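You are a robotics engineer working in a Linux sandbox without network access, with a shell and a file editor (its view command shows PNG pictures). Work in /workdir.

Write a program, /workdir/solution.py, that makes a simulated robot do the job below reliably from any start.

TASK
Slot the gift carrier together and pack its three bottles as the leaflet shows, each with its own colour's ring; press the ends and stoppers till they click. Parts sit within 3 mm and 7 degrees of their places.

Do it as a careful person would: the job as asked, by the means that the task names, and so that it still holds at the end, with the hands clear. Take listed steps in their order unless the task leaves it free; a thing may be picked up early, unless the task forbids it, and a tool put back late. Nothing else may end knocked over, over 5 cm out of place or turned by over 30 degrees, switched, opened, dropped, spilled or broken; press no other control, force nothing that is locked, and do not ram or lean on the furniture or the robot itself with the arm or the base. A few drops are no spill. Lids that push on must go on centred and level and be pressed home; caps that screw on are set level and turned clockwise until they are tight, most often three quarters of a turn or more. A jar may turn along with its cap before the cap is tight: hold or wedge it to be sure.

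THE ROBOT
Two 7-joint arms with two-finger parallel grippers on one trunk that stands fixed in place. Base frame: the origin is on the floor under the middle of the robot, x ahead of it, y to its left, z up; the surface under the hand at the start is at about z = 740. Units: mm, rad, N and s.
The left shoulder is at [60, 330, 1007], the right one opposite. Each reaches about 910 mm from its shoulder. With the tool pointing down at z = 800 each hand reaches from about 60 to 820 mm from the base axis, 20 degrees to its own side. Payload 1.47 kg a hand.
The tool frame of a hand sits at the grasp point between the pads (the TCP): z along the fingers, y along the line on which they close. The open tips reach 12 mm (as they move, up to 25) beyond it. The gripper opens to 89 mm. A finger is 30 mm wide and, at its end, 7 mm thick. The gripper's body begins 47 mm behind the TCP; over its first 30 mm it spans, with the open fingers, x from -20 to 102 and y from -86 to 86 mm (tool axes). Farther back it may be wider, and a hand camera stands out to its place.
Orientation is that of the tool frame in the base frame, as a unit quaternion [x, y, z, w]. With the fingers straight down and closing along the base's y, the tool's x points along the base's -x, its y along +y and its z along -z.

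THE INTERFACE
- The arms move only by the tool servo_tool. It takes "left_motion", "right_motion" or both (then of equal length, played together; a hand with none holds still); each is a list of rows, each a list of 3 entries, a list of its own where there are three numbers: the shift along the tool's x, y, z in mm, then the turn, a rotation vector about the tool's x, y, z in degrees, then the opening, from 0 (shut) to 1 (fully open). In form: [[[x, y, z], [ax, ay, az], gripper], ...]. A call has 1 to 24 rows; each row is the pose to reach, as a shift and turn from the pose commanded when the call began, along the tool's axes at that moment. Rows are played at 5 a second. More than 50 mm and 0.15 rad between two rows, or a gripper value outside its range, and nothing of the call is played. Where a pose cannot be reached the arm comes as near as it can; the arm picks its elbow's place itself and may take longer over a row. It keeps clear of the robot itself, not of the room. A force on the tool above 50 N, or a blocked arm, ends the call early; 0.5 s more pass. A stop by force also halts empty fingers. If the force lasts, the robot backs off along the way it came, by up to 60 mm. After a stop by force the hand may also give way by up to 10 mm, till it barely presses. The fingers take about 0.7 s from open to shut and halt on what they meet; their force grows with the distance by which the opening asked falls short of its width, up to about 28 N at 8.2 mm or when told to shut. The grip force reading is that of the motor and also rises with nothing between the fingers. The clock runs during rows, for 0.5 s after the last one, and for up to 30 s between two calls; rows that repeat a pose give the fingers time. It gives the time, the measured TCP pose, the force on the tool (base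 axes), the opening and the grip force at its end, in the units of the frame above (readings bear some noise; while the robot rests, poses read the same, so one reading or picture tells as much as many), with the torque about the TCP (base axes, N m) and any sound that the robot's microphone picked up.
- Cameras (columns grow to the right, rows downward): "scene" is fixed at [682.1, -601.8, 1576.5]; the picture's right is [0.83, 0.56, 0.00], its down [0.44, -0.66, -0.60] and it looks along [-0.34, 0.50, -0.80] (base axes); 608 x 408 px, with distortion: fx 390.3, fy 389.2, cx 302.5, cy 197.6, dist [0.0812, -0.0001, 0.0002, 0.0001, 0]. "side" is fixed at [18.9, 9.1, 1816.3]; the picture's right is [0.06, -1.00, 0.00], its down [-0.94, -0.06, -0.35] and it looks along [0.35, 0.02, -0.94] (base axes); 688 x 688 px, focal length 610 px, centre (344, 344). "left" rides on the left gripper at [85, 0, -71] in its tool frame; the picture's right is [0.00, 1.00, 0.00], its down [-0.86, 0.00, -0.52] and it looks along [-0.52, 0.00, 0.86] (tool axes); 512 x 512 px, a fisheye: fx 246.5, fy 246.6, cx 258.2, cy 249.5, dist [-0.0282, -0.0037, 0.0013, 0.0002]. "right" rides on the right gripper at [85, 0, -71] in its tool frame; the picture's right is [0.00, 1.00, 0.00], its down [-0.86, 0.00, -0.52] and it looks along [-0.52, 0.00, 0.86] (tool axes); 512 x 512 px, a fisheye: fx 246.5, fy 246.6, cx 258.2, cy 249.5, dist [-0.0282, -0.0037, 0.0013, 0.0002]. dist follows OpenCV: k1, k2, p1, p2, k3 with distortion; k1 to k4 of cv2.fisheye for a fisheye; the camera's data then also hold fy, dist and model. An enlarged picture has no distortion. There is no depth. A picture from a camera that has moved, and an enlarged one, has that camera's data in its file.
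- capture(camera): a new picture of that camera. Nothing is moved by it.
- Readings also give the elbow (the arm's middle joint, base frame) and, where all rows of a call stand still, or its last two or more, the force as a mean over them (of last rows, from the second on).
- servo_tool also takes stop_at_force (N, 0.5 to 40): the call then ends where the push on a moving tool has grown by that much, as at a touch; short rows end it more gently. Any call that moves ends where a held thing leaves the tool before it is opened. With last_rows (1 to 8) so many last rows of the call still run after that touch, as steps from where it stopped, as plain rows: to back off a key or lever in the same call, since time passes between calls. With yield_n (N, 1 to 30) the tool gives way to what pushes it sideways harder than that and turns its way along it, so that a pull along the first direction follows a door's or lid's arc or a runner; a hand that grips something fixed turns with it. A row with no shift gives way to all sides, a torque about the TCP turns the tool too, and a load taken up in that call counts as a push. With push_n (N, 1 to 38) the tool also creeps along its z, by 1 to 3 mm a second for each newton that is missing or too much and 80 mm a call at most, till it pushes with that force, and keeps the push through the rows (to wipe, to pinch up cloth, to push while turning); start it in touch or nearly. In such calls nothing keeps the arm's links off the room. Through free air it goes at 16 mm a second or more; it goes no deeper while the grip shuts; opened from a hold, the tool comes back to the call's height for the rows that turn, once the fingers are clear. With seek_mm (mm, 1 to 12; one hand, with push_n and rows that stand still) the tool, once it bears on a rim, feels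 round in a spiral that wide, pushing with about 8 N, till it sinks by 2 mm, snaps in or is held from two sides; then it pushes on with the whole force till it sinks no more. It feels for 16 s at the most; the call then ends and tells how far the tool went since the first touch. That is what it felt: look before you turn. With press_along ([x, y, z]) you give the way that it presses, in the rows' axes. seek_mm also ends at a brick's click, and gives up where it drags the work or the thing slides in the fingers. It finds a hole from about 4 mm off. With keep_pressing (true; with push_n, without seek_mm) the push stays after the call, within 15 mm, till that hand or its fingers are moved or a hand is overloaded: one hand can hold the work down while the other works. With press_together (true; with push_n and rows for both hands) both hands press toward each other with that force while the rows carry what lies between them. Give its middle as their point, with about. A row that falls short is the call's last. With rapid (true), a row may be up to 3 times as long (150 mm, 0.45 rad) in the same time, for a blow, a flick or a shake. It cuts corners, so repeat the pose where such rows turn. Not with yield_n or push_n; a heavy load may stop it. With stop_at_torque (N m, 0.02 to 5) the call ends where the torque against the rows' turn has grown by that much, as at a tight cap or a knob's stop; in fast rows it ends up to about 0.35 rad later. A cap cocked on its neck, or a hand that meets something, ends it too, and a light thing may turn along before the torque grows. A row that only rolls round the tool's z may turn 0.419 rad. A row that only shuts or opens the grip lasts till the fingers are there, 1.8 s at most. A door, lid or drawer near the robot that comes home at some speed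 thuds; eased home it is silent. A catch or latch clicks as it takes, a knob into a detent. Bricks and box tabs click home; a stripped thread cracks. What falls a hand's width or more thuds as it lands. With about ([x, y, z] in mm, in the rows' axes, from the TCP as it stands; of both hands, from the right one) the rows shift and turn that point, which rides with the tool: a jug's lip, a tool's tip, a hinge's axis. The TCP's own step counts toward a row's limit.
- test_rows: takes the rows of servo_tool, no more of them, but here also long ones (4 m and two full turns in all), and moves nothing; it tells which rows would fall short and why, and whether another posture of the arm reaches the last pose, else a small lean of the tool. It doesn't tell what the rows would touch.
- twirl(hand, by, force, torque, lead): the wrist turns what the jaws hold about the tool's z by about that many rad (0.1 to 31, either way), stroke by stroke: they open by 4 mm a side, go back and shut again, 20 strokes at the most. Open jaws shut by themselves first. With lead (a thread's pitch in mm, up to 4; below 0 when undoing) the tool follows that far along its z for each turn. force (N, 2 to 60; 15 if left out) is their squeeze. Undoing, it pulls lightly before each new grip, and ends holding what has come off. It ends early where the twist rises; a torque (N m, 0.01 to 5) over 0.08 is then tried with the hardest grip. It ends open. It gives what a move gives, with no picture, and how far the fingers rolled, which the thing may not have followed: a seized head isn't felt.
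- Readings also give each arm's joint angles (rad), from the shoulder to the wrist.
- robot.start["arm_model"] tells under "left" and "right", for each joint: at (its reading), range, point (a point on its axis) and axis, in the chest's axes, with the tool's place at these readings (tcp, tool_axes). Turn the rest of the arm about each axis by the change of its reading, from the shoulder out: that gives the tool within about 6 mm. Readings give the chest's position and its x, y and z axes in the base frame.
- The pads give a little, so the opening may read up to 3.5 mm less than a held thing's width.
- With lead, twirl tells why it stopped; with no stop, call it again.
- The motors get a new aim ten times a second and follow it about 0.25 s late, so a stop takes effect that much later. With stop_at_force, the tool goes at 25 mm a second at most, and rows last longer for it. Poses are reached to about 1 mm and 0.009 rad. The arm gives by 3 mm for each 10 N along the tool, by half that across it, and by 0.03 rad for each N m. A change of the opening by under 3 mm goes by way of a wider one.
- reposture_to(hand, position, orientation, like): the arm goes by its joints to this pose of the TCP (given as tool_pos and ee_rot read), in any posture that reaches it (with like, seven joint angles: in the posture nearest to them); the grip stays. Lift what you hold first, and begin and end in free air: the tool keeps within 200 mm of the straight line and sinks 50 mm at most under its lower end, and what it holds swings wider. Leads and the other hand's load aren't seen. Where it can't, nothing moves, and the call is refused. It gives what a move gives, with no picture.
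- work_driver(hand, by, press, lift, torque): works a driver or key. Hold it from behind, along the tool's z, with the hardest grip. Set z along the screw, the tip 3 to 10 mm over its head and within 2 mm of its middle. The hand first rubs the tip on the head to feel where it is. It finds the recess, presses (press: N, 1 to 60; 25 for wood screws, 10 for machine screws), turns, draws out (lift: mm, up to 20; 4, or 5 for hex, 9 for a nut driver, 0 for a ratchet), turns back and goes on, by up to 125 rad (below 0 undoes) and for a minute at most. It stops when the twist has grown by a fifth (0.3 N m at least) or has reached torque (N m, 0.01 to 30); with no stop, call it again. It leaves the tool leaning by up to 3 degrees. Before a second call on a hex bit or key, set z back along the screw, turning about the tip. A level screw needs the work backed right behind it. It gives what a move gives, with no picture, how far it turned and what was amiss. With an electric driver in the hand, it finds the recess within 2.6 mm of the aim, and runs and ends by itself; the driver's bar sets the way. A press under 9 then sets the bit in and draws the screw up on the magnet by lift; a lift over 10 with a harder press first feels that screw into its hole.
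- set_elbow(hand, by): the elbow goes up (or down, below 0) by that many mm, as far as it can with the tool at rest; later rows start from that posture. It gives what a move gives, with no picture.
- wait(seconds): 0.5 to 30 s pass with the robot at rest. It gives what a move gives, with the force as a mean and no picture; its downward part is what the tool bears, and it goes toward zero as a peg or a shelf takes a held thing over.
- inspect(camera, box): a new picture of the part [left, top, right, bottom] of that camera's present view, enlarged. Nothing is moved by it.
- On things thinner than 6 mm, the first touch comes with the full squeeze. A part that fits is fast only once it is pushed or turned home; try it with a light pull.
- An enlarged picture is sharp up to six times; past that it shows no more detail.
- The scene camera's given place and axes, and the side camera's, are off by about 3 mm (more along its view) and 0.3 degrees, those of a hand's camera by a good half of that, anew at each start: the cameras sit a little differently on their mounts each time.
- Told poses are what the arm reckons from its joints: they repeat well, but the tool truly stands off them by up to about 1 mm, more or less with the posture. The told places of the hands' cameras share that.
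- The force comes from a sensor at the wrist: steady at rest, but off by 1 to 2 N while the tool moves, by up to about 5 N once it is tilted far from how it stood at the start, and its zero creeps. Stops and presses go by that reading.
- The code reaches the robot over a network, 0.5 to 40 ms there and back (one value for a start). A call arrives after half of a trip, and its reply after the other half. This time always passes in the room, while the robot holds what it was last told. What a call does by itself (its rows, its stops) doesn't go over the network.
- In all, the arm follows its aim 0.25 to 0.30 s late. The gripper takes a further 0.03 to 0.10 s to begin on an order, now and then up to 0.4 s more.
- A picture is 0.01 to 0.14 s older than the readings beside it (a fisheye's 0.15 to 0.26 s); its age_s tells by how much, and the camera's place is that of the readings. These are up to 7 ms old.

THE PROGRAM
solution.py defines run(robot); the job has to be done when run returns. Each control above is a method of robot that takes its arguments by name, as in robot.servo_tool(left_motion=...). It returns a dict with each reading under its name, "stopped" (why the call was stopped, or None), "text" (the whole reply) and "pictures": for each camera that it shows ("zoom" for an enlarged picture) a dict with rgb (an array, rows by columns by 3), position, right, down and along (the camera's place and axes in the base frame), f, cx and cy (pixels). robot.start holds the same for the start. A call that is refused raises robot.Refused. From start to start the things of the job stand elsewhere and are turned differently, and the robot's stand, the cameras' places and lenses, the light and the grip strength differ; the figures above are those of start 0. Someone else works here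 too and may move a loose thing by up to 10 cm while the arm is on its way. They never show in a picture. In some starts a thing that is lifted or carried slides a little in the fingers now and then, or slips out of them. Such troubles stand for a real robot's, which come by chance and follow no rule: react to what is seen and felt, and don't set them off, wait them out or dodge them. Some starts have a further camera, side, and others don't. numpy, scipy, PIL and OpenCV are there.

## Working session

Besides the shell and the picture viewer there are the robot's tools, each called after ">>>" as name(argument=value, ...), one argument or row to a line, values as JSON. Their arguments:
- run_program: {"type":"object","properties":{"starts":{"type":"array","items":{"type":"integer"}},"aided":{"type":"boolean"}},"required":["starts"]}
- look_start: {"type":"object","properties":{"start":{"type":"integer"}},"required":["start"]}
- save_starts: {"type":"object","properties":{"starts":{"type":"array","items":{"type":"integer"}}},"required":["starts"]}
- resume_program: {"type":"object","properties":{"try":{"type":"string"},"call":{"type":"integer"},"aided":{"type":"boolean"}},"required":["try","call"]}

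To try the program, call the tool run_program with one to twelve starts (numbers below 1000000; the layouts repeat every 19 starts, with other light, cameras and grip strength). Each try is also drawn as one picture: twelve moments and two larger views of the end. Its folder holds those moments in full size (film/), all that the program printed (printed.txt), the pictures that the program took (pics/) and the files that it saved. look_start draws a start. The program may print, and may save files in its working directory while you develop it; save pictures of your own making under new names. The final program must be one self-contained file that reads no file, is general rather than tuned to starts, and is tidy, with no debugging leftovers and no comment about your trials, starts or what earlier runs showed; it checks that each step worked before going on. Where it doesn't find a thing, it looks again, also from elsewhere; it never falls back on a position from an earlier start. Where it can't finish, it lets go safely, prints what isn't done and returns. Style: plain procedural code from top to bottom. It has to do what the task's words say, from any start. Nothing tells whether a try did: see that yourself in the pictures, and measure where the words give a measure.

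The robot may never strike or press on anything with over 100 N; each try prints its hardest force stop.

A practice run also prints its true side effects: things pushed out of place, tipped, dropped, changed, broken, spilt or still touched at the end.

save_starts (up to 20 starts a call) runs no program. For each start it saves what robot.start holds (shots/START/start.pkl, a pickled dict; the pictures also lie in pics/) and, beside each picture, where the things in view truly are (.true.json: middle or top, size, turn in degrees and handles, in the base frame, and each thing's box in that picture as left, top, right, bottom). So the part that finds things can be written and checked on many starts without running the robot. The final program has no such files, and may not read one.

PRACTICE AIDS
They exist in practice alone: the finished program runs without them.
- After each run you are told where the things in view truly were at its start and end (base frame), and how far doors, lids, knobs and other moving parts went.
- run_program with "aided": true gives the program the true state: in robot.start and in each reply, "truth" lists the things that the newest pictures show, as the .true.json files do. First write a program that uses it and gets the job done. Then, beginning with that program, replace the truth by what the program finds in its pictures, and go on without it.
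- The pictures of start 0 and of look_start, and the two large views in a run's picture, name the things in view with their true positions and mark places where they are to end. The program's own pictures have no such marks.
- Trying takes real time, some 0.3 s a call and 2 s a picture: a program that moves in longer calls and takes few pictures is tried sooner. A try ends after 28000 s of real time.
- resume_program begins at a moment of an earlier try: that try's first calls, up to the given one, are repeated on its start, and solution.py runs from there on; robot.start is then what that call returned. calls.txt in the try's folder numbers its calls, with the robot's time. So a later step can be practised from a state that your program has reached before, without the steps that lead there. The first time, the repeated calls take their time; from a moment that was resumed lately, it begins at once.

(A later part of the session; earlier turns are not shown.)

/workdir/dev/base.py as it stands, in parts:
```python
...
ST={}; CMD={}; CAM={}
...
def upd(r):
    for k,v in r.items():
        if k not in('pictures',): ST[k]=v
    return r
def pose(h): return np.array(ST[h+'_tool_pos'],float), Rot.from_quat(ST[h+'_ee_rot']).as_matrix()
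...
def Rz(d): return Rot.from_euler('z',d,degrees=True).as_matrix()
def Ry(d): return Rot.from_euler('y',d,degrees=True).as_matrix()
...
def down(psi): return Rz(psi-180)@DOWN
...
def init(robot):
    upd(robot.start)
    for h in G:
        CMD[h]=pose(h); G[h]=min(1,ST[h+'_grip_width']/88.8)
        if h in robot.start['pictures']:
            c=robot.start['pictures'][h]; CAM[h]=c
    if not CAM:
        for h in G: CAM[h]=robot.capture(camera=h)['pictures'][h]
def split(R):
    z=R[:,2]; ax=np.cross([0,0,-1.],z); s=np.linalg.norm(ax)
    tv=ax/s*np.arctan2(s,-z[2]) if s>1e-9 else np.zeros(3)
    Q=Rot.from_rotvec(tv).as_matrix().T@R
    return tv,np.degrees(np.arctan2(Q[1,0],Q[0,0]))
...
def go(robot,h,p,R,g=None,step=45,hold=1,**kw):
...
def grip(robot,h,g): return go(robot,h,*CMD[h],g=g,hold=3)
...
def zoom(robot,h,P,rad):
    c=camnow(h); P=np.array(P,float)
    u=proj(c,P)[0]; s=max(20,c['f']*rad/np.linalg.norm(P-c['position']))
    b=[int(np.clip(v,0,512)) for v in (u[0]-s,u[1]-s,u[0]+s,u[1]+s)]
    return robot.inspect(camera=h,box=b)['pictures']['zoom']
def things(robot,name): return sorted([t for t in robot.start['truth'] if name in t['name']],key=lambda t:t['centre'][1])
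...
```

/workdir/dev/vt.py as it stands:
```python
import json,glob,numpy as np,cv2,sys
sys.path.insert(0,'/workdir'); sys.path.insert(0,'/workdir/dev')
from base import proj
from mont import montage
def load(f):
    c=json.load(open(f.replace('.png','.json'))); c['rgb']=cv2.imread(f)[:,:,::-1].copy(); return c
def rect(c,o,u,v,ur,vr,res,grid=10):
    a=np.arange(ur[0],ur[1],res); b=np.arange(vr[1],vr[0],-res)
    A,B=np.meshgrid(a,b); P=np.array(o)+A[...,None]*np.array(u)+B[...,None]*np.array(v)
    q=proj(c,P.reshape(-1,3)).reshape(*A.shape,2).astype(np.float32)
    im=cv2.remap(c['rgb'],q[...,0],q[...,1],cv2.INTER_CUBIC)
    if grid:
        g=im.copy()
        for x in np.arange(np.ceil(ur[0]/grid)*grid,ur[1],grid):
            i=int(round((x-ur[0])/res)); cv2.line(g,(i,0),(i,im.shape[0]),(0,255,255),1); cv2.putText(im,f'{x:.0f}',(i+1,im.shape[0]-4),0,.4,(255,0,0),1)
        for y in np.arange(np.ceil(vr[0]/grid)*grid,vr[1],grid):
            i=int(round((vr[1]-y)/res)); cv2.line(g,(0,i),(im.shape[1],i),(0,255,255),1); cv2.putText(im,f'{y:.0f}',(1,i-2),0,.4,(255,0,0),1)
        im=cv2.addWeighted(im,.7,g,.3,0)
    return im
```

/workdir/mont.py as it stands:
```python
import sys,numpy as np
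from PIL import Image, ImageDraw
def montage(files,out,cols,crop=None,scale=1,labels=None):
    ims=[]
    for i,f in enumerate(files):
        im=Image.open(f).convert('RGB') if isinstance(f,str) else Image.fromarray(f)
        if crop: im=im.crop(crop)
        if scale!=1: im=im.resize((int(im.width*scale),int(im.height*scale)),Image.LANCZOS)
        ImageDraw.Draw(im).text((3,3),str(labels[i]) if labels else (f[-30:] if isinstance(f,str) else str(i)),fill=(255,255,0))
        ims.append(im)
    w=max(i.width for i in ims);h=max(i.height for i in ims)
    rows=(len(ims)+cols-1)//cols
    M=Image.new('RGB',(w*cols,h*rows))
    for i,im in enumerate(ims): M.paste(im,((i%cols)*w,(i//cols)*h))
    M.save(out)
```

View /workdir/v/a.png

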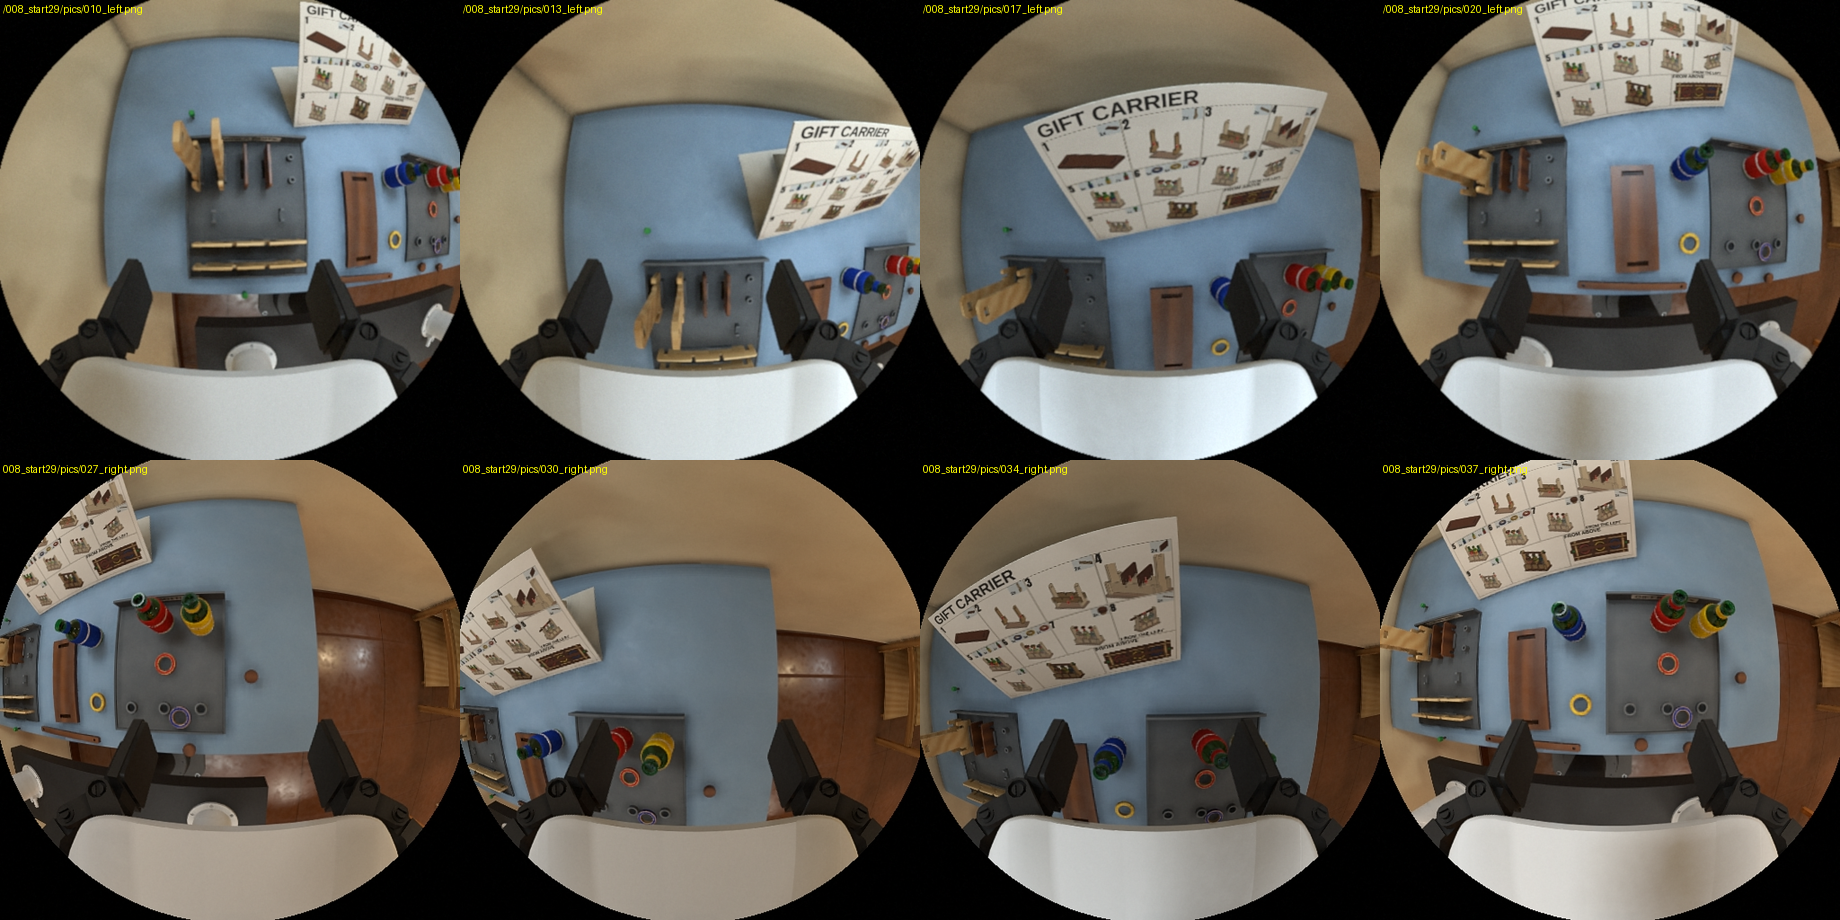

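View /workdir/v/b.png

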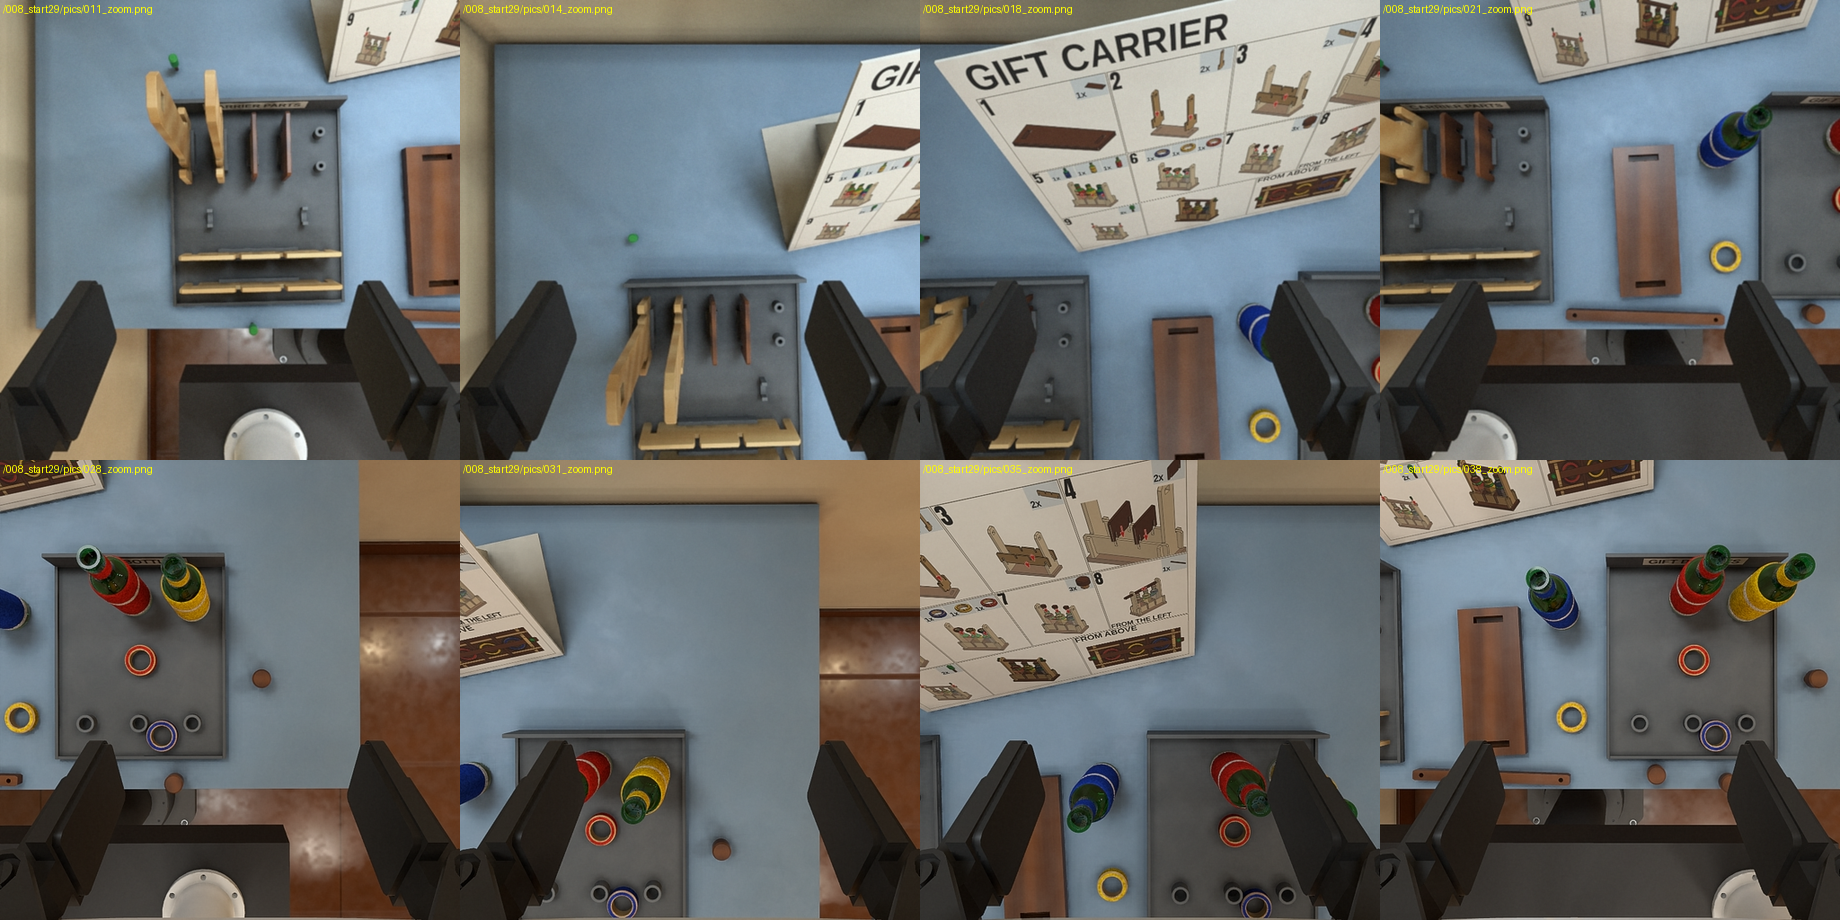

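```bash
cd /workdir && cat > dev/e2.py <<'EOF'
LOG=open('log.txt','w')
def log(*a): print(*a,file=LOG,flush=True)
def s2(h): return f"{h} p {ST[h+'_tool_pos']} q {ST[h+'_ee_rot']} F {ST[h+'_force']} T {ST[h+'_torque']} w {ST[h+'_grip_width']} gf {ST[h+'_grip_force']} "+str([l for l in ST['text'].split('\n') if not l.startswith(('left_','right_','chest','left joints','right joints'))])
def tr(robot,name):
    r=robot.capture(camera='scene'); log([(t['name'],t['centre'],t['yaw'],t['tilt']) for t in r['truth'] if name in t['name']])
def run(robot):
    init(robot); h='left'
    f=things(robot,'floor')[0]; c=np.array(f['centre']); a=np.array([np.cos(np.radians(f['yaw'])),np.sin(np.radians(f['yaw'])),0])
    go(robot,'right',[400,-330,1080],down(0))
    E=things(robot,'carrier end')
    for e,s in zip(E,(1,-1)):
        p=np.array(e['centre']); R=down(e['yaw']+90)
        q=CMD[h][0]; go(robot,h,[q[0],q[1],1100],CMD[h][1],g=.35)
        go(robot,h,[p[0],p[1],1100],R); go(robot,h,[p[0],p[1],945],R); log('at',s2(h)); grip(robot,h,0); log('grip',s2(h))
        go(robot,h,[p[0],p[1],1020],R); log('lift',s2(h))
        t=c+a*94.5*s; R=down(f['yaw']+90)
        if s==1: go(robot,h,[p[0],p[1]-100,1080],R)
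        else: go(robot,h,[p[0],p[1],1080],R)
        go(robot,h,[t[0],t[1],1080],R); go(robot,h,[t[0],t[1],961],R,hold=3); log('over',s2(h))
        zoom(robot,h,[t[0],t[1],756],70)
        tr(robot,'end')
        go(robot,h,[t[0],t[1],940],R,step=3,stop_at_force=5); log('down',s2(h))
        zoom(robot,h,[t[0],t[1],756],70)
        tr(robot,'end')
        r=upd(robot.servo_tool(left_motion=[[[0,0,0],[0,0,0],0]]*10,push_n=20,seek_mm=3)); log('seek',s2(h))
        CMD[h]=pose(h)
        tr(robot,'end')
        grip(robot,h,.35); log('open',s2(h))
        go(robot,h,[t[0],t[1],1050],R)
        tr(robot,'carrier')
EOF
cat dev/base.py dev/e2.py > solution.py
```

```text
(no output)
```

>>> run_program(
  starts=[11],
  aided=true,
)

```text
start 11: the program ran to its end; ended at 82 s after 39 calls; force stops 0; side effects: none; picture: runs/010_start11/film.png
truly, at the start (base frame, mm): carrier floor middle [444.0, 64.0, 748.0], turned -90.0 degrees; carrier side middle [322.0, 348.0, 771.0], turned -92.0 degrees; carrier divider middle [520.0, 345.0, 772.0], turned -92.0 degrees; handle peg middle [707.0, 307.0, 757.0], turned 105.0 degrees; carrier side middle [367.0, 347.0, 771.0], turned -92.0 degrees; carrier divider middle [518.0, 299.0, 772.0], turned -92.0 degrees; handle peg middle [307.0, 60.0, 757.0], turned 31.0 degrees; handle bar middle [422.0, 344.0, 762.0], turned -92.0 degrees; red gift bottle middle [451.0, -152.0, 821.0], turned 58.0 degrees; red neck ring middle [433.0, -449.0, 746.0], turned 68.0 degrees; yellow gift bottle middle [530.0, -315.0, 821.0], turned -90.0 degrees; yellow neck ring middle [572.0, 109.0, 746.0], turned -116.0 degrees; blue gift bottle middle [319.0, -32.0, 815.0], turned -166.0 degrees; blue neck ring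 middle [341.0, -434.0, 746.0], turned 93.0 degrees; carrier end middle [523.0, 441.0, 853.0], turned -92.0 degrees; carrier end middle [522.0, 393.0, 853.0], turned -92.0 degrees
truly, at the end (base frame, mm): carrier floor middle [443.0, 63.0, 748.0], turned -89.0 degrees; carrier side middle [322.0, 348.0, 771.0], turned -92.0 degrees; carrier divider middle [520.0, 345.0, 772.0], turned -92.0 degrees; handle peg middle [707.0, 307.0, 757.0], turned 105.0 degrees; carrier side middle [367.0, 347.0, 771.0], turned -92.0 degrees; carrier divider middle [518.0, 299.0, 772.0], turned -92.0 degrees; handle peg middle [307.0, 60.0, 757.0], turned 31.0 degrees; handle bar middle [422.0, 344.0, 762.0], turned -92.0 degrees; red gift bottle middle [451.0, -152.0, 821.0], turned 58.0 degrees; red neck ring middle [433.0, -449.0, 746.0], turned 68.0 degrees; yellow gift bottle middle [530.0, -315.0, 821.0], turned -90.0 degrees; yellow neck ring middle [572.0, 109.0, 746.0], turned -116.0 degrees; blue gift bottle middle [319.0, -32.0, 815.0], turned -166.0 degrees; blue neck ring middle [341.0, -434.0, 746.0], turned 93.0 degrees; carrier end middle [429.0, 158.0, 858.0], turned -89.0 degrees; carrier end middle [444.0, -31.0, 852.0], turned -89.0 degrees
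STOP left stopped in row 8 (left hand): the force on the tool changed by as much as was asked; the commanded pose now lies on the row's line, as far along as the tool got 4.1 ["left joints allow a turn about the tool's z of: [4.363, -2.269]", 'heard: snap', "stopped in row 8 (left hand): the force on the tool changed by as much as was asked; the commanded pose now lies on the row's line, as far along as the tool got"]
STOP left None 7.1 ["left joints allow a turn about the tool's z of: [3.84, -2.269]"]
STOP left stopped in row 4 (left hand): the force on the tool changed by as much as was asked; the commanded pose now lies on the row's line, as far along as the tool got 16.3 ["left joints allow a turn about the tool's z of: [3.491, -2.618]", "stopped in row 4 (left hand): the force on the tool changed by as much as was asked; the commanded pose now lies on the row's line, as far along as the tool got"]
STOP left None 4.4 ["left joints allow a turn about the tool's z of: [3.491, -2.618]"]
```

```bash
cd /workdir && cut -c1-420 runs/010_start11/log.txt; ls runs/010_start11/pics/*.png; python3 -c "
from mont import montage
import glob
montage(sorted(glob.glob('runs/010_start11/pics/*zoom.png')),'v/a.png',4,scale=.9)"
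```

```text
at left p [521.7, 392.9, 944.3] q [1.0, -0.016, 0.0, 0.002] F [-0.1, -0.1, 0.0] T [-0.01, -0.03, -0.01] w 30.8 gf 0.0 ['clock: 14.6']
grip left p [521.7, 392.9, 944.3] q [1.0, -0.016, 0.0, 0.002] F [0.0, -0.1, 0.1] T [0.0, 0.0, -0.01] w 9.1 gf 24.1 ['clock: 16.4']
lift left p [522.0, 393.0, 1020.0] q [1.0, -0.016, 0.0, 0.002] F [0.1, 0.1, -0.7] T [-0.02, 0.0, -0.01] w 9.1 gf 24.1 ['clock: 17.5']
over left p [444.2, -30.5, 960.9] q [1.0, 0.0, 0.0, 0.0] F [0.0, -0.1, -0.4] T [0.01, 0.0, 0.01] w 8.7 gf 24.0 ['clock: 23.1']
[('carrier end', [523.0, 441.0, 853.0], -92.0, 0), ('carrier end', [444.0, -31.0, 869.0], -90.0, 0)]
down left p [444.3, -30.6, 944.1] q [1.0, 0.001, -0.001, 0.0] F [-0.3, 0.7, -0.9] T [0.0, 0.0, 0.01] w 8.7 gf 23.9 ['clock: 25.4', 'heard: snap', "stopped in row 8 (left hand): the force on the tool changed by as much as was asked; the commanded pose now lies on the row's line, as far along as the tool got"]
[('carrier end', [523.0, 441.0, 853.0], -92.0, 0), ('carrier end', [444.0, -31.0, 852.0], -90.0, 0)]
seek left p [443.3, -30.7, 943.1] q [1.0, 0.006, 0.005, 0.004] F [1.6, -2.5, 7.3] T [0.03, 0.04, 0.03] w 9.1 gf 23.8 ['clock: 42.6', 'the left tool went since the first touch: [-0.9, 0.4, -1.0]']
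[('carrier end', [523.0, 441.0, 853.0], -92.0, 0), ('carrier end', [444.0, -31.0, 852.0], -89.0, 0)]
open left p [443.5, -30.8, 943.1] q [1.0, 0.006, 0.004, 0.004] F [0.0, -0.2, 0.2] T [0.03, 0.0, 0.0] w 30.8 gf 0.2 ['clock: 44.7']
[('carrier floor', [443.0, 63.0, 748.0], -89.0, 0), ('carrier side', [322.0, 348.0, 771.0], -92.0, 0), ('carrier divider', [520.0, 345.0, 772.0], -92.0, 0), ('carrier side', [367.0, 347.0, 771.0], -92.0, 0), ('carrier divider', [518.0, 299.0, 772.0], -92.0, 0), ('carrier end', [523.0, 441.0, 853.0], -92.0, 0), ('carrier end', [444.0, -31.0, 852.0], -89.0, 0)]
at left p [523.8, 441.8, 946.2] q [1.0, -0.017, 0.0, -0.003] F [0.0, -0.2, 0.0] T [0.02, -0.01, 0.0] w 30.8 gf 0.0 ['clock: 51.9']
grip left p [523.8, 441.6, 946.2] q [1.0, -0.017, 0.0, -0.002] F [-0.1, -0.8, 0.0] T [-0.05, -0.01, -0.02] w 8.7 gf 24.0 ['clock: 53.6']
lift left p [524.0, 440.7, 1021.1] q [1.0, -0.017, 0.0, -0.003] F [0.1, -0.3, -0.5] T [0.03, 0.0, 0.0] w 8.7 gf 24.0 ['clock: 54.8']
over left p [444.3, 159.3, 961.2] q [1.0, -0.002, 0.001, -0.003] F [0.4, -0.2, -0.9] T [0.01, 0.06, 0.01] w 8.7 gf 24.1 ['clock: 60.0']
[('carrier end', [444.0, 160.0, 868.0], -90.0, 0), ('carrier end', [444.0, -31.0, 852.0], -89.0, 0)]
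down left p [444.9, 159.0, 956.3] q [1.0, -0.003, 0.002, -0.003] F [0.1, -0.3, 0.1] T [-0.04, 0.0, 0.0] w 8.7 gf 23.9 ['clock: 61.5', "stopped in row 4 (left hand): the force on the tool changed by as much as was asked; the commanded pose now lies on the row's line, as far along as the tool got"]
[('carrier end', [445.0, 159.0, 863.0], -90.0, 0), ('carrier end', [444.0, -31.0, 852.0], -89.0, 0)]
seek left p [445.5, 161.0, 954.4] q [1.0, -0.004, 0.0, 0.002] F [-1.6, -1.6, 6.7] T [-0.24, 0.21, -0.02] w 8.7 gf 24.0 ['clock: 78.7', 'the left tool went since the first touch: [0.7, 2.5, -1.8]']
[('carrier end', [445.0, 160.0, 863.0], -91.0, 1), ('carrier end', [444.0, -31.0, 852.0], -89.0, 0)]
open left p [445.5, 161.2, 954.5] q [1.0, -0.004, 0.0, 0.002] F [0.2, -0.2, 0.1] T [0.03, 0.02, -0.01] w 30.8 gf 0.0 ['clock: 80.8']
[('carrier floor', [443.0, 63.0, 748.0], -89.0, 0), ('carrier side', [322.0, 348.0, 771.0], -92.0, 0), ('carrier divider', [520.0, 345.0, 772.0], -92.0, 0), ('carrier side', [367.0, 347.0, 771.0], -92.0, 0), ('carrier divider', [518.0, 299.0, 772.0], -92.0, 0), ('carrier end', [429.0, 158.0, 858.0], -89.0, 9), ('carrier end', [444.0, -31.0, 852.0], -89.0, 0)]
runs/010_start11/pics/000_left.png
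runs/010_start11/pics/000_right.png
runs/010_start11/pics/000_scene.png
runs/010_start11/pics/000_side.png
runs/010_start11/pics/016_zoom.png
runs/010_start11/pics/017_scene.png
runs/010_start11/pics/019_zoom.png
runs/010_start11/pics/020_scene.png
runs/010_start11/pics/023_scene.png
runs/010_start11/pics/026_scene.png
runs/010_start11/pics/037_zoom.png
runs/010_start11/pics/038_scene.png
runs/010_start11/pics/040_zoom.png
runs/010_start11/pics/041_scene.png
runs/010_start11/pics/044_scene.png
runs/010_start11/pics/047_scene.png
```

View /workdir/v/a.png

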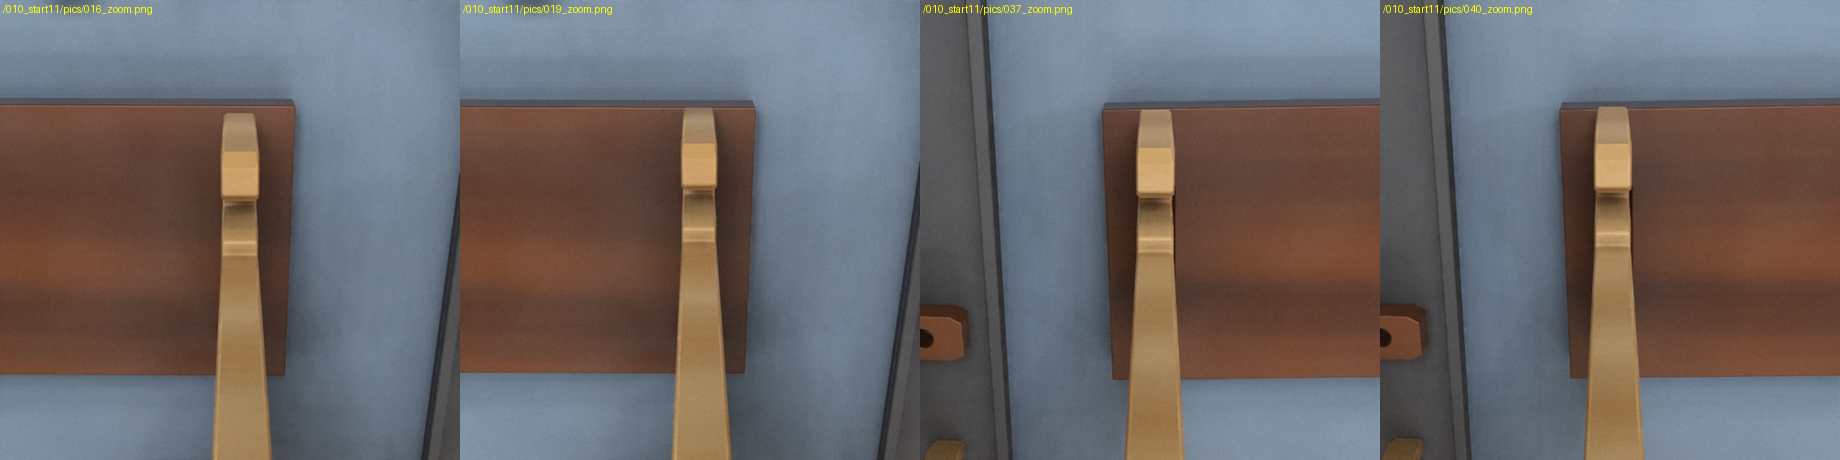

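```bash
cd /workdir && cat > dev/h2.py <<'EOF'
LOG=open('log.txt','w')
def log(*a): print(*a,file=LOG,flush=True)
print=lambda *a,**k: __import__('builtins').print(*[str(x)[:150] for x in a],file=LOG,flush=True)
def s2(h): return f"{h} p {ST[h+'_tool_pos']} q {ST[h+'_ee_rot']} F {ST[h+'_force']} T {ST[h+'_torque']} w {ST[h+'_grip_width']} gf {ST[h+'_grip_force']} "+str([l[:60] for l in ST['text'].split('\n') if not l.startswith(('left_','right_','chest','left joints','right joints','clock'))])
def tr(robot,name,cam='scene'):
    r=robot.capture(camera=cam); T=[t for t in r['truth'] if name in t['name']]; log([(t['name'],t['centre'],t['yaw'],t['tilt']) for t in T]); return T
def up(robot,h,z,g=None):
    q=CMD[h][0]; return go(robot,h,[q[0],q[1],z],CMD[h][1],g=g,hold=0)
def dirv(y): return np.array([np.cos(np.radians(y)),np.sin(np.radians(y)),0])
Z=np.array([0,0,1.])
def at(p,z): return np.array([p[0],p[1],z],float)
EOF
cat > dev/e3.py <<'EOF'
def run(robot):
    init(robot); h='left'
    f=things(robot,'floor')[0]; c=np.array(f['centre']); a=dirv(f['yaw']); b=dirv(f['yaw']+90)
    go(robot,'right',[400,-330,1080],down(0))
    for e,s in zip(things(robot,'carrier end'),(1,-1)):
        p=np.array(e['centre']); R=down(e['yaw']+90)
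        up(robot,h,1100,.35)
        go(robot,h,at(p,1100),R); go(robot,h,at(p,945),R); grip(robot,h,0); up(robot,h,1020)
        t=c+a*94.5*s; R=down(f['yaw']+90)
        go(robot,h,[p[0],p[1]-100,1080],R)
        go(robot,h,at(t,1080),R)
        for d in (0,.8,-.8,1.6,-1.6,2.4,-2.4):
            go(robot,h,at(t+a*d,959),R,hold=2); r=go(robot,h,at(t+a*d,941),R,step=3,stop_at_force=4); log('down',d,s2(h))
            if pose(h)[0][2]<950: break
            up(robot,h,959)
        grip(robot,h,.35); up(robot,h,1050)
    tr(robot,'end')
    for e,s in zip(sorted(things(robot,'carrier side'),key=lambda t:-t['centre'][0]),(1,-1)):
        p=np.array(e['centre'])-22*dirv(e['yaw']); R=down(e['yaw'])
        go(robot,h,at(p,1060),R,g=.28); go(robot,h,at(p,795),R); grip(robot,h,0); log('side grip',s2(h)); up(robot,h,1040); log(s2(h))
        t=c-22*a+b*31*s; R=down(f['yaw'])
        go(robot,h,at(t,1040),R); go(robot,h,at(t,870),R); zoom(robot,h,at(t+a*116,815),60)
        go(robot,h,at(t,808),R,step=5,stop_at_force=5); log('side down',s2(h))
        grip(robot,h,.2); up(robot,h,1060)
    tr(robot,'side')
    for e,s,tl in zip(things(robot,'carrier divider'),(1,-1),(25,0)):
        off=-20 if tl else 0
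        p=np.array(e['centre'])+off*dirv(e['yaw']+90); R=Rz(e['yaw']+90)@Ry(-tl)@down(0)
        go(robot,h,at(p,1060),R,g=.28); go(robot,h,at(p,795),R); grip(robot,h,0); log('div grip',s2(h)); up(robot,h,1040); log(s2(h))
        t=c+off*b+a*31.25*s; R=Rz(f['yaw']+90)@Ry(-tl)@down(0)
        go(robot,h,at(t,1040),R); go(robot,h,at(t,870),R,stop_at_force=5,step=20); zoom(robot,h,at(t+b*31,815),60)
        go(robot,h,at(t,818),R,step=5,stop_at_force=5); log('div down',s2(h))
        grip(robot,h,.15); log(s2(h)); go(robot,h,at(t,1040),R,stop_at_force=5,step=20); up(robot,h,1060)
    tr(robot,'divider')
    go(robot,h,[450,330,1080],down(0)); h='right'
    for n,s in (('red',-1),('yellow',0),('blue',1)):
        e=things(robot,n+' gift')[0]; p=np.array(e['centre']); R=down(f['yaw']+180)
        zb=p[2]-75
        go(robot,h,at(p,1060),R,g=.6); go(robot,h,at(p,zb+157),R); grip(robot,h,0); log('bottle grip',s2(h)); up(robot,h,1090); log(s2(h))
        t=c+a*62.4*s
        if s==1: go(robot,h,at(t-b*110,1130),R); go(robot,h,at(t,1130),R)
        else: go(robot,h,at(t-b*110,1090),R); go(robot,h,at(c-b*0+a*s*50,1090),R)
        go(robot,h,at(t,1090),R);go(robot,h,at(t,995),R); zoom(robot,h,at(t,825),70)
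        go(robot,h,at(t,908),R,step=10,stop_at_force=5); log('bottle down',s2(h))
        grip(robot,h,.5); up(robot,h,1060)
    tr(robot,'bottle')
    for n,s in (('red',-1),('yellow',0),('blue',1)):
        e=things(robot,n+' neck')[0]; p=np.array(e['centre']); R=down(f['yaw']+180)
        zb=p[2]-6
        go(robot,h,at(p,1060),R,g=.75); go(robot,h,at(p,zb+25),R,stop_at_force=8,step=30); zoom(robot,h,p,50); grip(robot,h,0); log('ring grip',s2(h));zoom(robot,h,p,50); up(robot,h,1030); log(s2(h))
        t=c+a*62.4*s
        go(robot,h,at(t,1030),R);go(robot,h,at(t,940),R); zoom(robot,h,at(t,906),50)
        go(robot,h,at(t,908),R,step=5,stop_at_force=4); log('ring down',s2(h))
        grip(robot,h,.7); zoom(robot,h,at(t,890),50); up(robot,h,1060)
    tr(robot,'ring')
    go(robot,h,[400,-330,1080],down(0))
    robot.capture(camera='side')
EOF
cat dev/base.py dev/h2.py dev/e3.py > solution.py
```

```text
(no output)
```

>>> run_program(
  starts=[11],
  aided=true,
)

```text
start 11: the program ran to its end; ended at 300 s after 153 calls; force stops 0; side effects: none; picture: runs/011_start11/film.png
truly, at the start (base frame, mm): carrier floor middle [444.0, 64.0, 748.0], turned -90.0 degrees; carrier side middle [322.0, 348.0, 771.0], turned -92.0 degrees; carrier divider middle [520.0, 345.0, 772.0], turned -92.0 degrees; handle peg middle [707.0, 307.0, 757.0], turned 105.0 degrees; carrier side middle [367.0, 347.0, 771.0], turned -92.0 degrees; carrier divider middle [518.0, 299.0, 772.0], turned -92.0 degrees; handle peg middle [307.0, 60.0, 757.0], turned 31.0 degrees; handle bar middle [422.0, 344.0, 762.0], turned -92.0 degrees; red gift bottle middle [451.0, -152.0, 821.0], turned 58.0 degrees; red neck ring middle [433.0, -449.0, 746.0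], turned 68.0 degrees; yellow gift bottle middle [530.0, -315.0, 821.0], turned -90.0 degrees; yellow neck ring middle [572.0, 109.0, 746.0], turned -116.0 degrees; blue gift bottle middle [319.0, -32.0, 815.0], turned -166.0 degrees; blue neck ring middle [341.0, -434.0, 746.0], turned 93.0 degrees; carrier end middle [523.0, 441.0, 853.0], turned -92.0 degrees; carrier end middle [522.0, 393.0, 853.0], turned -92.0 degrees
truly, at the end (base frame, mm): carrier floor middle [444.0, 66.0, 748.0], turned -91.0 degrees; carrier side middle [413.0, 66.0, 789.0], turned -91.0 degrees; carrier divider middle [445.0, 96.0, 800.0], turned -90.0 degrees; handle peg middle [707.0, 307.0, 757.0], turned 105.0 degrees; carrier side middle [475.0, 65.0, 789.0], turned -91.0 degrees; carrier divider middle [444.0, 34.0, 800.0], turned -90.0 degrees; handle peg middle [307.0, 60.0, 757.0], turned 31.0 degrees; handle bar middle [421.0, 345.0, 762.0], turned -92.0 degrees; red gift bottle middle [445.0, 127.0, 898.0], turned 56.0 degrees; red neck ring middle [445.0, 126.0, 966.0], turned 63.0 degrees; yellow gift bottle middle [443.0, 64.0, 831.0], turned -89.0 degrees; yellow neck ring middle [444.0, 64.0, 870.0], turned -113.0 degrees; blue gift bottle middle [444.0, 3.0, 831.0], turned -165.0 degrees; blue neck ring middle [445.0, 1.0, 870.0], turned 96.0 degrees; carrier end middle [445.0, 160.0, 852.0], turned -90.0 degrees; carrier end middle [443.0, -29.0, 852.0], turned -90.0 degrees
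```

```bash
cd /workdir && cut -c1-260 runs/011_start11/log.txt | grep -v '^STOP.*stopped in row'; python3 -c "
from mont import montage
import glob
F=sorted(glob.glob('runs/011_start11/pics/*zoom.png'))
montage(F,'v/a.png',7,scale=.55)"
```

```text
down 0 left p [444.3, -30.9, 950.8] q [1.0, 0.001, 0.002, 0.0] F [0.1, -0.4, 0.2] T [0.02, 0.02, 0.0] w 8.7 gf 24.2 ['stopped in row 5 (left hand): the force
down 0.8 left p [443.5, -31.2, 949.7] q [1.0, 0.001, -0.003, -0.001] F [0.2, 0.4, -1.8] T [0.05, -0.06, 0.0] w 8.7 gf 23.7 ['heard: snap', 'stopped in row 5 (l
down 0 left p [444.9, 158.4, 944.3] q [1.0, 0.0, 0.003, 0.001] F [0.2, -1.1, -1.9] T [0.03, -0.06, 0.03] w 8.7 gf 24.0 ['heard: snap', 'stopped in row 7 (lef
[('carrier end', [444.0, 158.0, 852.0], -90.0, 0), ('carrier end', [443.0, -31.0, 852.0], -90.0, 0)]
side grip left p [368.0, 368.8, 796.1] q [-0.695, 0.719, 0.001, -0.001] F [-0.1, -0.4, 0.2] T [0.02, 0.04, -0.02] w 6.1 gf 23.1 []
left p [368.2, 369.3, 1040.6] q [-0.695, 0.719, 0.001, -0.001] F [0.3, -0.1, -0.1] T [0.01, 0.03, -0.01] w 6.1 gf 23.4 []
side down left p [474.7, 86.1, 814.2] q [-0.707, 0.707, 0.001, 0.0] F [-0.1, -0.3, 0.5] T [0.06, 0.03, -0.06] w 6.1 gf 23.6 ['stopped in row 14 (left hand): the
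side grip left p [322.4, 369.5, 794.7] q [-0.694, 0.72, 0.001, -0.001] F [-0.2, -0.3, 0.1] T [0.04, 0.01, 0.0] w 6.1 gf 23.5 []
left p [322.8, 369.9, 1039.6] q [-0.694, 0.72, 0.001, -0.001] F [0.4, 0.0, -0.5] T [-0.01, 0.05, 0.0] w 6.1 gf 23.7 []
side down left p [413.0, 84.9, 834.5] q [0.708, -0.706, -0.003, 0.0] F [-0.1, -0.1, -0.3] T [0.02, -0.01, 0.0] w 6.1 gf 23.1 ['stopped in row 10 (left hand): th
[('carrier side', [412.0, 64.0, 789.0], -90.0, 0), ('carrier side', [475.0, 64.0, 789.0], -90.0, 0)]
div grip left p [498.6, 300.4, 794.4] q [0.976, -0.017, 0.219, 0.005] F [-0.2, -1.6, 0.2] T [0.12, 0.0, 0.07] w 6.1 gf 23.1 []
left p [497.5, 300.5, 1038.9] q [0.976, -0.016, 0.218, 0.005] F [0.0, -0.8, 0.0] T [0.1, 0.0, 0.08] w 6.1 gf 23.5 []
div down left p [425.0, 33.3, 827.7] q [0.976, -0.003, 0.219, 0.002] F [0.4, -1.0, 0.6] T [0.12, 0.07, 0.1] w 6.1 gf 23.0 ['stopped in row 11 (left hand): the 
left p [424.5, 33.4, 828.6] q [0.976, -0.003, 0.22, 0.002] F [2.2, -0.6, 2.2] T [0.08, -0.03, 0.07] w 13.3 gf 0.4 []
div grip left p [517.4, 345.6, 794.7] q [1.0, -0.014, -0.001, 0.002] F [0.1, -0.7, 0.2] T [0.02, 0.03, -0.01] w 6.1 gf 23.1 []
left p [517.6, 345.6, 1039.5] q [1.0, -0.013, -0.001, 0.001] F [0.1, -0.3, -0.2] T [0.03, 0.01, 0.0] w 6.1 gf 23.3 []
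div down left p [442.8, 95.4, 822.8] q [1.0, 0.002, -0.001, 0.004] F [0.2, -0.4, 0.8] T [0.03, 0.06, 0.0] w 6.1 gf 22.5 ['stopped in row 12 (left hand): the fo
left p [442.8, 95.4, 822.8] q [1.0, 0.002, -0.001, 0.004] F [0.3, -0.4, -0.1] T [0.05, 0.02, 0.0] w 12.9 gf 0.1 []
[('carrier divider', [445.0, 97.0, 800.0], -90.0, 0), ('carrier divider', [444.0, 35.0, 800.0], -90.0, 0)]
bottle grip right p [451.3, -152.3, 903.6] q [0.707, 0.707, 0.0, 0.0] F [-0.5, -0.1, -0.3] T [0.01, -0.02, -0.01] w 25.1 gf 23.6 []
right p [450.3, -152.0, 1090.5] q [0.707, 0.707, 0.001, 0.0] F [-0.1, -0.2, -2.0] T [0.03, -0.02, 0.01] w 25.1 gf 23.8 []
bottle down right p [444.4, 126.7, 981.5] q [0.707, 0.707, 0.001, 0.001] F [-0.3, 0.3, -0.5] T [-0.02, -0.05, 0.0] w 24.7 gf 24.0 ['stopped in row 3 (right hand):
bottle grip right p [529.7, -315.4, 902.6] q [0.707, 0.707, 0.001, -0.001] F [-0.2, 0.1, -0.1] T [-0.02, 0.03, 0.0] w 25.1 gf 24.1 []
right p [529.0, -315.3, 1089.2] q [0.707, 0.707, 0.001, 0.0] F [0.0, -0.1, -2.0] T [0.02, -0.01, 0.01] w 25.1 gf 24.2 []
bottle down right p [443.9, 64.3, 913.2] q [0.707, 0.707, 0.0, 0.0] F [-0.3, -0.2, 0.2] T [0.06, 0.02, 0.01] w 24.7 gf 24.2 ['stopped in row 10 (right hand): the 
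bottle grip right p [319.2, -31.8, 896.9] q [0.707, 0.708, 0.001, -0.001] F [-0.2, -0.3, -0.2] T [0.03, -0.02, 0.01] w 25.1 gf 24.0 []
right p [319.7, -32.3, 1090.0] q [0.707, 0.707, 0.0, 0.0] F [-0.3, -0.2, -2.0] T [0.04, -0.04, 0.01] w 25.1 gf 24.0 []
bottle down right p [444.4, 2.1, 913.3] q [0.706, 0.708, 0.0, 0.0] F [-0.2, -0.1, -1.8] T [0.04, -0.03, 0.0] w 25.1 gf 23.8 ['stopped in row 10 (right hand): the 
[('red gift bottle', [444.0, 127.0, 898.0], 56.0, 8), ('yellow gift bottle', [444.0, 64.0, 831.0], -90.0, 0), ('blue gift bottle', [444.0, 3.0, 831.0]
ring grip right p [432.5, -448.8, 764.6] q [0.707, 0.708, 0.001, 0.0] F [0.1, 0.1, -0.3] T [-0.01, 0.01, 0.01] w 45.6 gf 23.9 []
right p [432.6, -449.2, 1028.9] q [0.707, 0.708, 0.001, -0.001] F [-0.1, -0.2, -0.7] T [0.03, -0.02, 0.0] w 45.6 gf 23.6 []
STOP right None 8.4 ["right joints allow a turn about the tool's z of: [3.84, -2.793]"]
ring down right p [444.1, 128.2, 948.5] q [0.706, 0.708, 0.001, 0.0] F [0.1, 0.5, 1.7] T [0.01, -0.05, 0.01] w 44.5 gf 20.5 ['stopped in row 3 (right hand): the
STOP right None 32.8 ['right hand out of reach, approached as far as the arm can: row 3 (row 3: the arm is stretched; short by 34.0 mm and 0.0 rad)', "right joints allow a
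ring grip right p [571.4, 109.0, 765.2] q [0.708, 0.706, 0.001, -0.002] F [-0.4, -0.2, -0.1] T [0.03, -0.06, 0.01] w 45.6 gf 23.8 []
STOP right None 16.2 ['right hand out of reach, approached as far as the arm can: row 6 (row 6: the arm is stretched; short by 17.0 mm and 0.0 rad)', "right joints allow a
right p [571.0, 107.9, 1013.9] q [0.708, 0.706, 0.0, -0.001] F [0.2, -0.1, -0.3] T [0.03, 0.03, 0.01] w 45.6 gf 24.3 ['right hand out of reach, approa
ring down right p [444.7, 64.0, 908.1] q [0.708, 0.706, -0.001, 0.0] F [-0.1, -0.2, -0.3] T [0.04, -0.01, 0.0] w 45.6 gf 23.6 []
ring grip right p [341.6, -434.1, 764.8] q [0.707, 0.707, 0.0, 0.001] F [-0.1, -0.2, 0.0] T [0.04, -0.01, 0.01] w 46.0 gf 24.1 []
right p [341.4, -433.7, 1029.2] q [0.707, 0.707, -0.001, 0.001] F [-0.2, -0.1, -0.4] T [0.03, -0.03, 0.0] w 46.0 gf 23.8 []
ring down right p [444.4, 1.5, 907.3] q [0.707, 0.707, 0.0, 0.002] F [0.0, -0.5, -0.3] T [0.09, 0.01, 0.01] w 46.0 gf 23.9 []
[('red neck ring', [445.0, 126.0, 966.0], 63.0, 56), ('yellow neck ring', [444.0, 64.0, 870.0], -113.0, 2), ('blue neck ring', [445.0, 1.0, 870.0], 96
```

View /workdir/v/a.png

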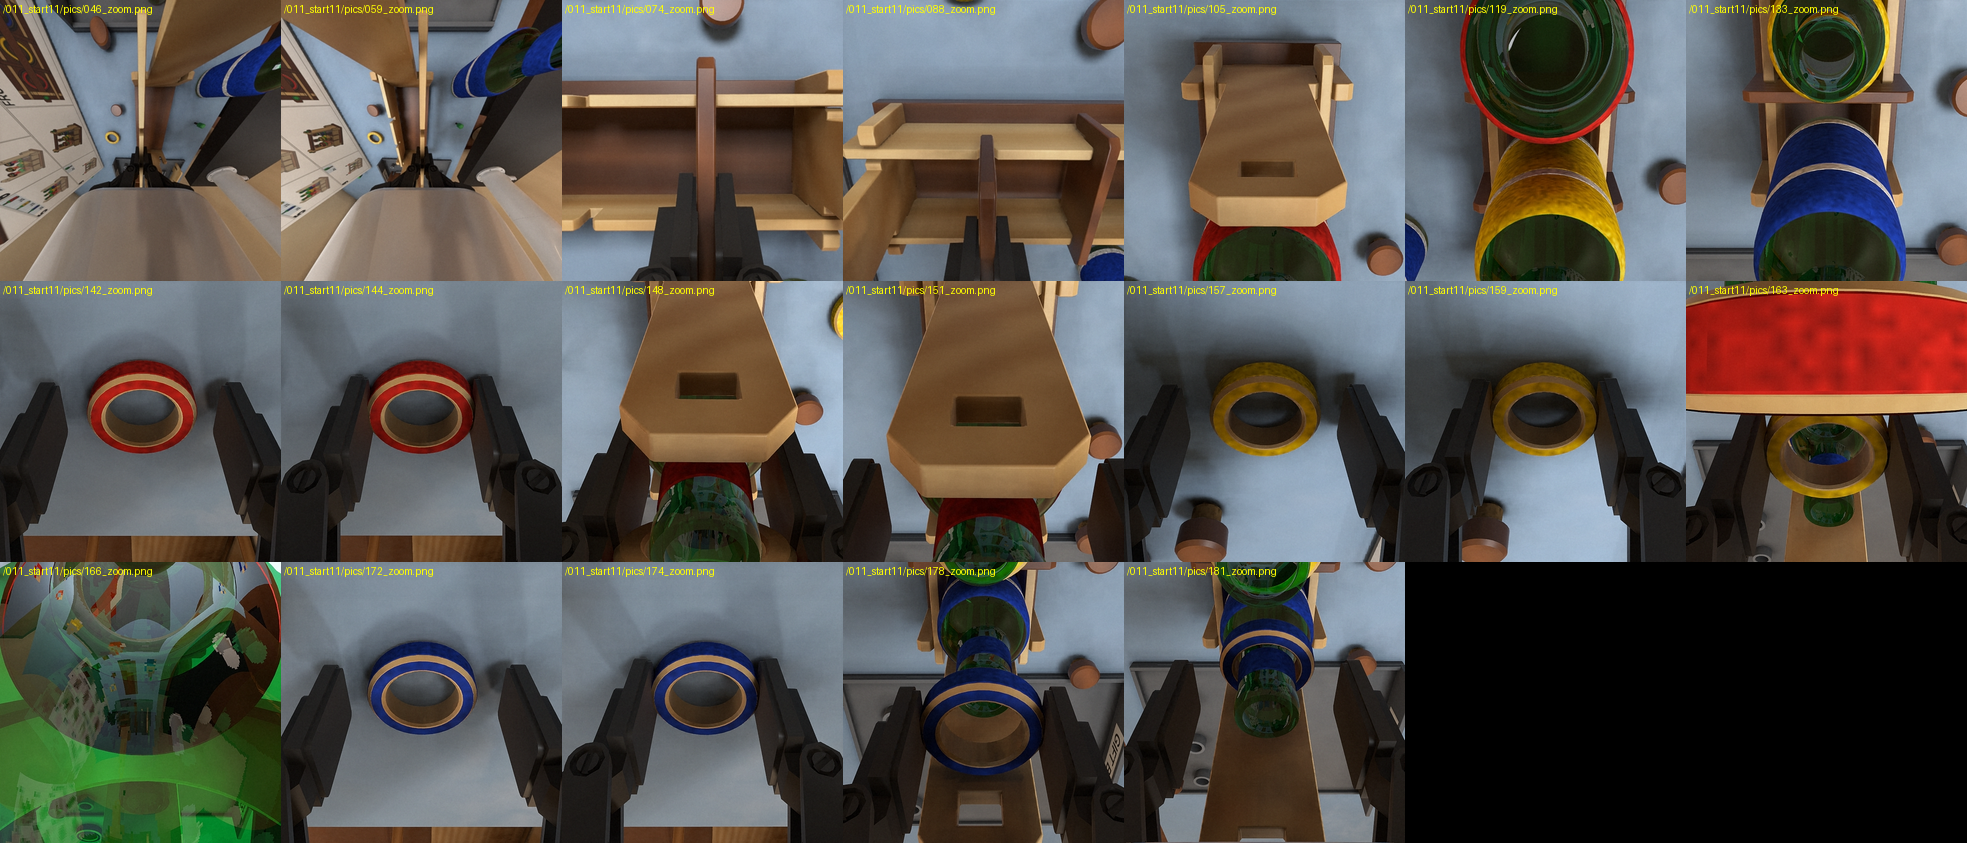

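```bash
cd /workdir
python3 -c "
import sys; sys.path.insert(0,'dev')
from vt import *
d='runs/008_start30/pics/'
import glob
F=sorted(glob.glob(d+'*zoom.png'))[:8]
ims=[rect(load(F[i]),[0,0,766],[0,-1,0],[1,0,0],(-250,550),(230,700),.8,50) for i in (3,7)]
montage(ims,'v/a.png',2)
"; grep -n "" runs/011_start11/calls.txt | sed -n '85,110p' | cut -c1-150
```

```text
85:85 170.7 s servo_tool
86:86 171.9 s servo_tool
87:87 174.8 s servo_tool
88:88 176.4 s servo_tool
89:89 178.2 s servo_tool
90:90 179.9 s servo_tool
91:91 182.7 s servo_tool
92:92 184.1 s servo_tool
93:93 185.1 s servo_tool
94:94 186.5 s servo_tool
95:95 186.5 s inspect
96:96 190.8 s servo_tool
97:97 192.4 s servo_tool
98:98 193.8 s servo_tool
99:99 195.5 s servo_tool
100:100 197.1 s servo_tool
101:101 198.7 s servo_tool
102:102 200.4 s servo_tool
103:103 201.6 s servo_tool
104:104 203.0 s servo_tool
105:105 204.0 s servo_tool
106:106 205.3 s servo_tool
107:107 205.4 s inspect
108:108 209.7 s servo_tool
109:109 211.2 s servo_tool
110:110 212.6 s servo_tool
```

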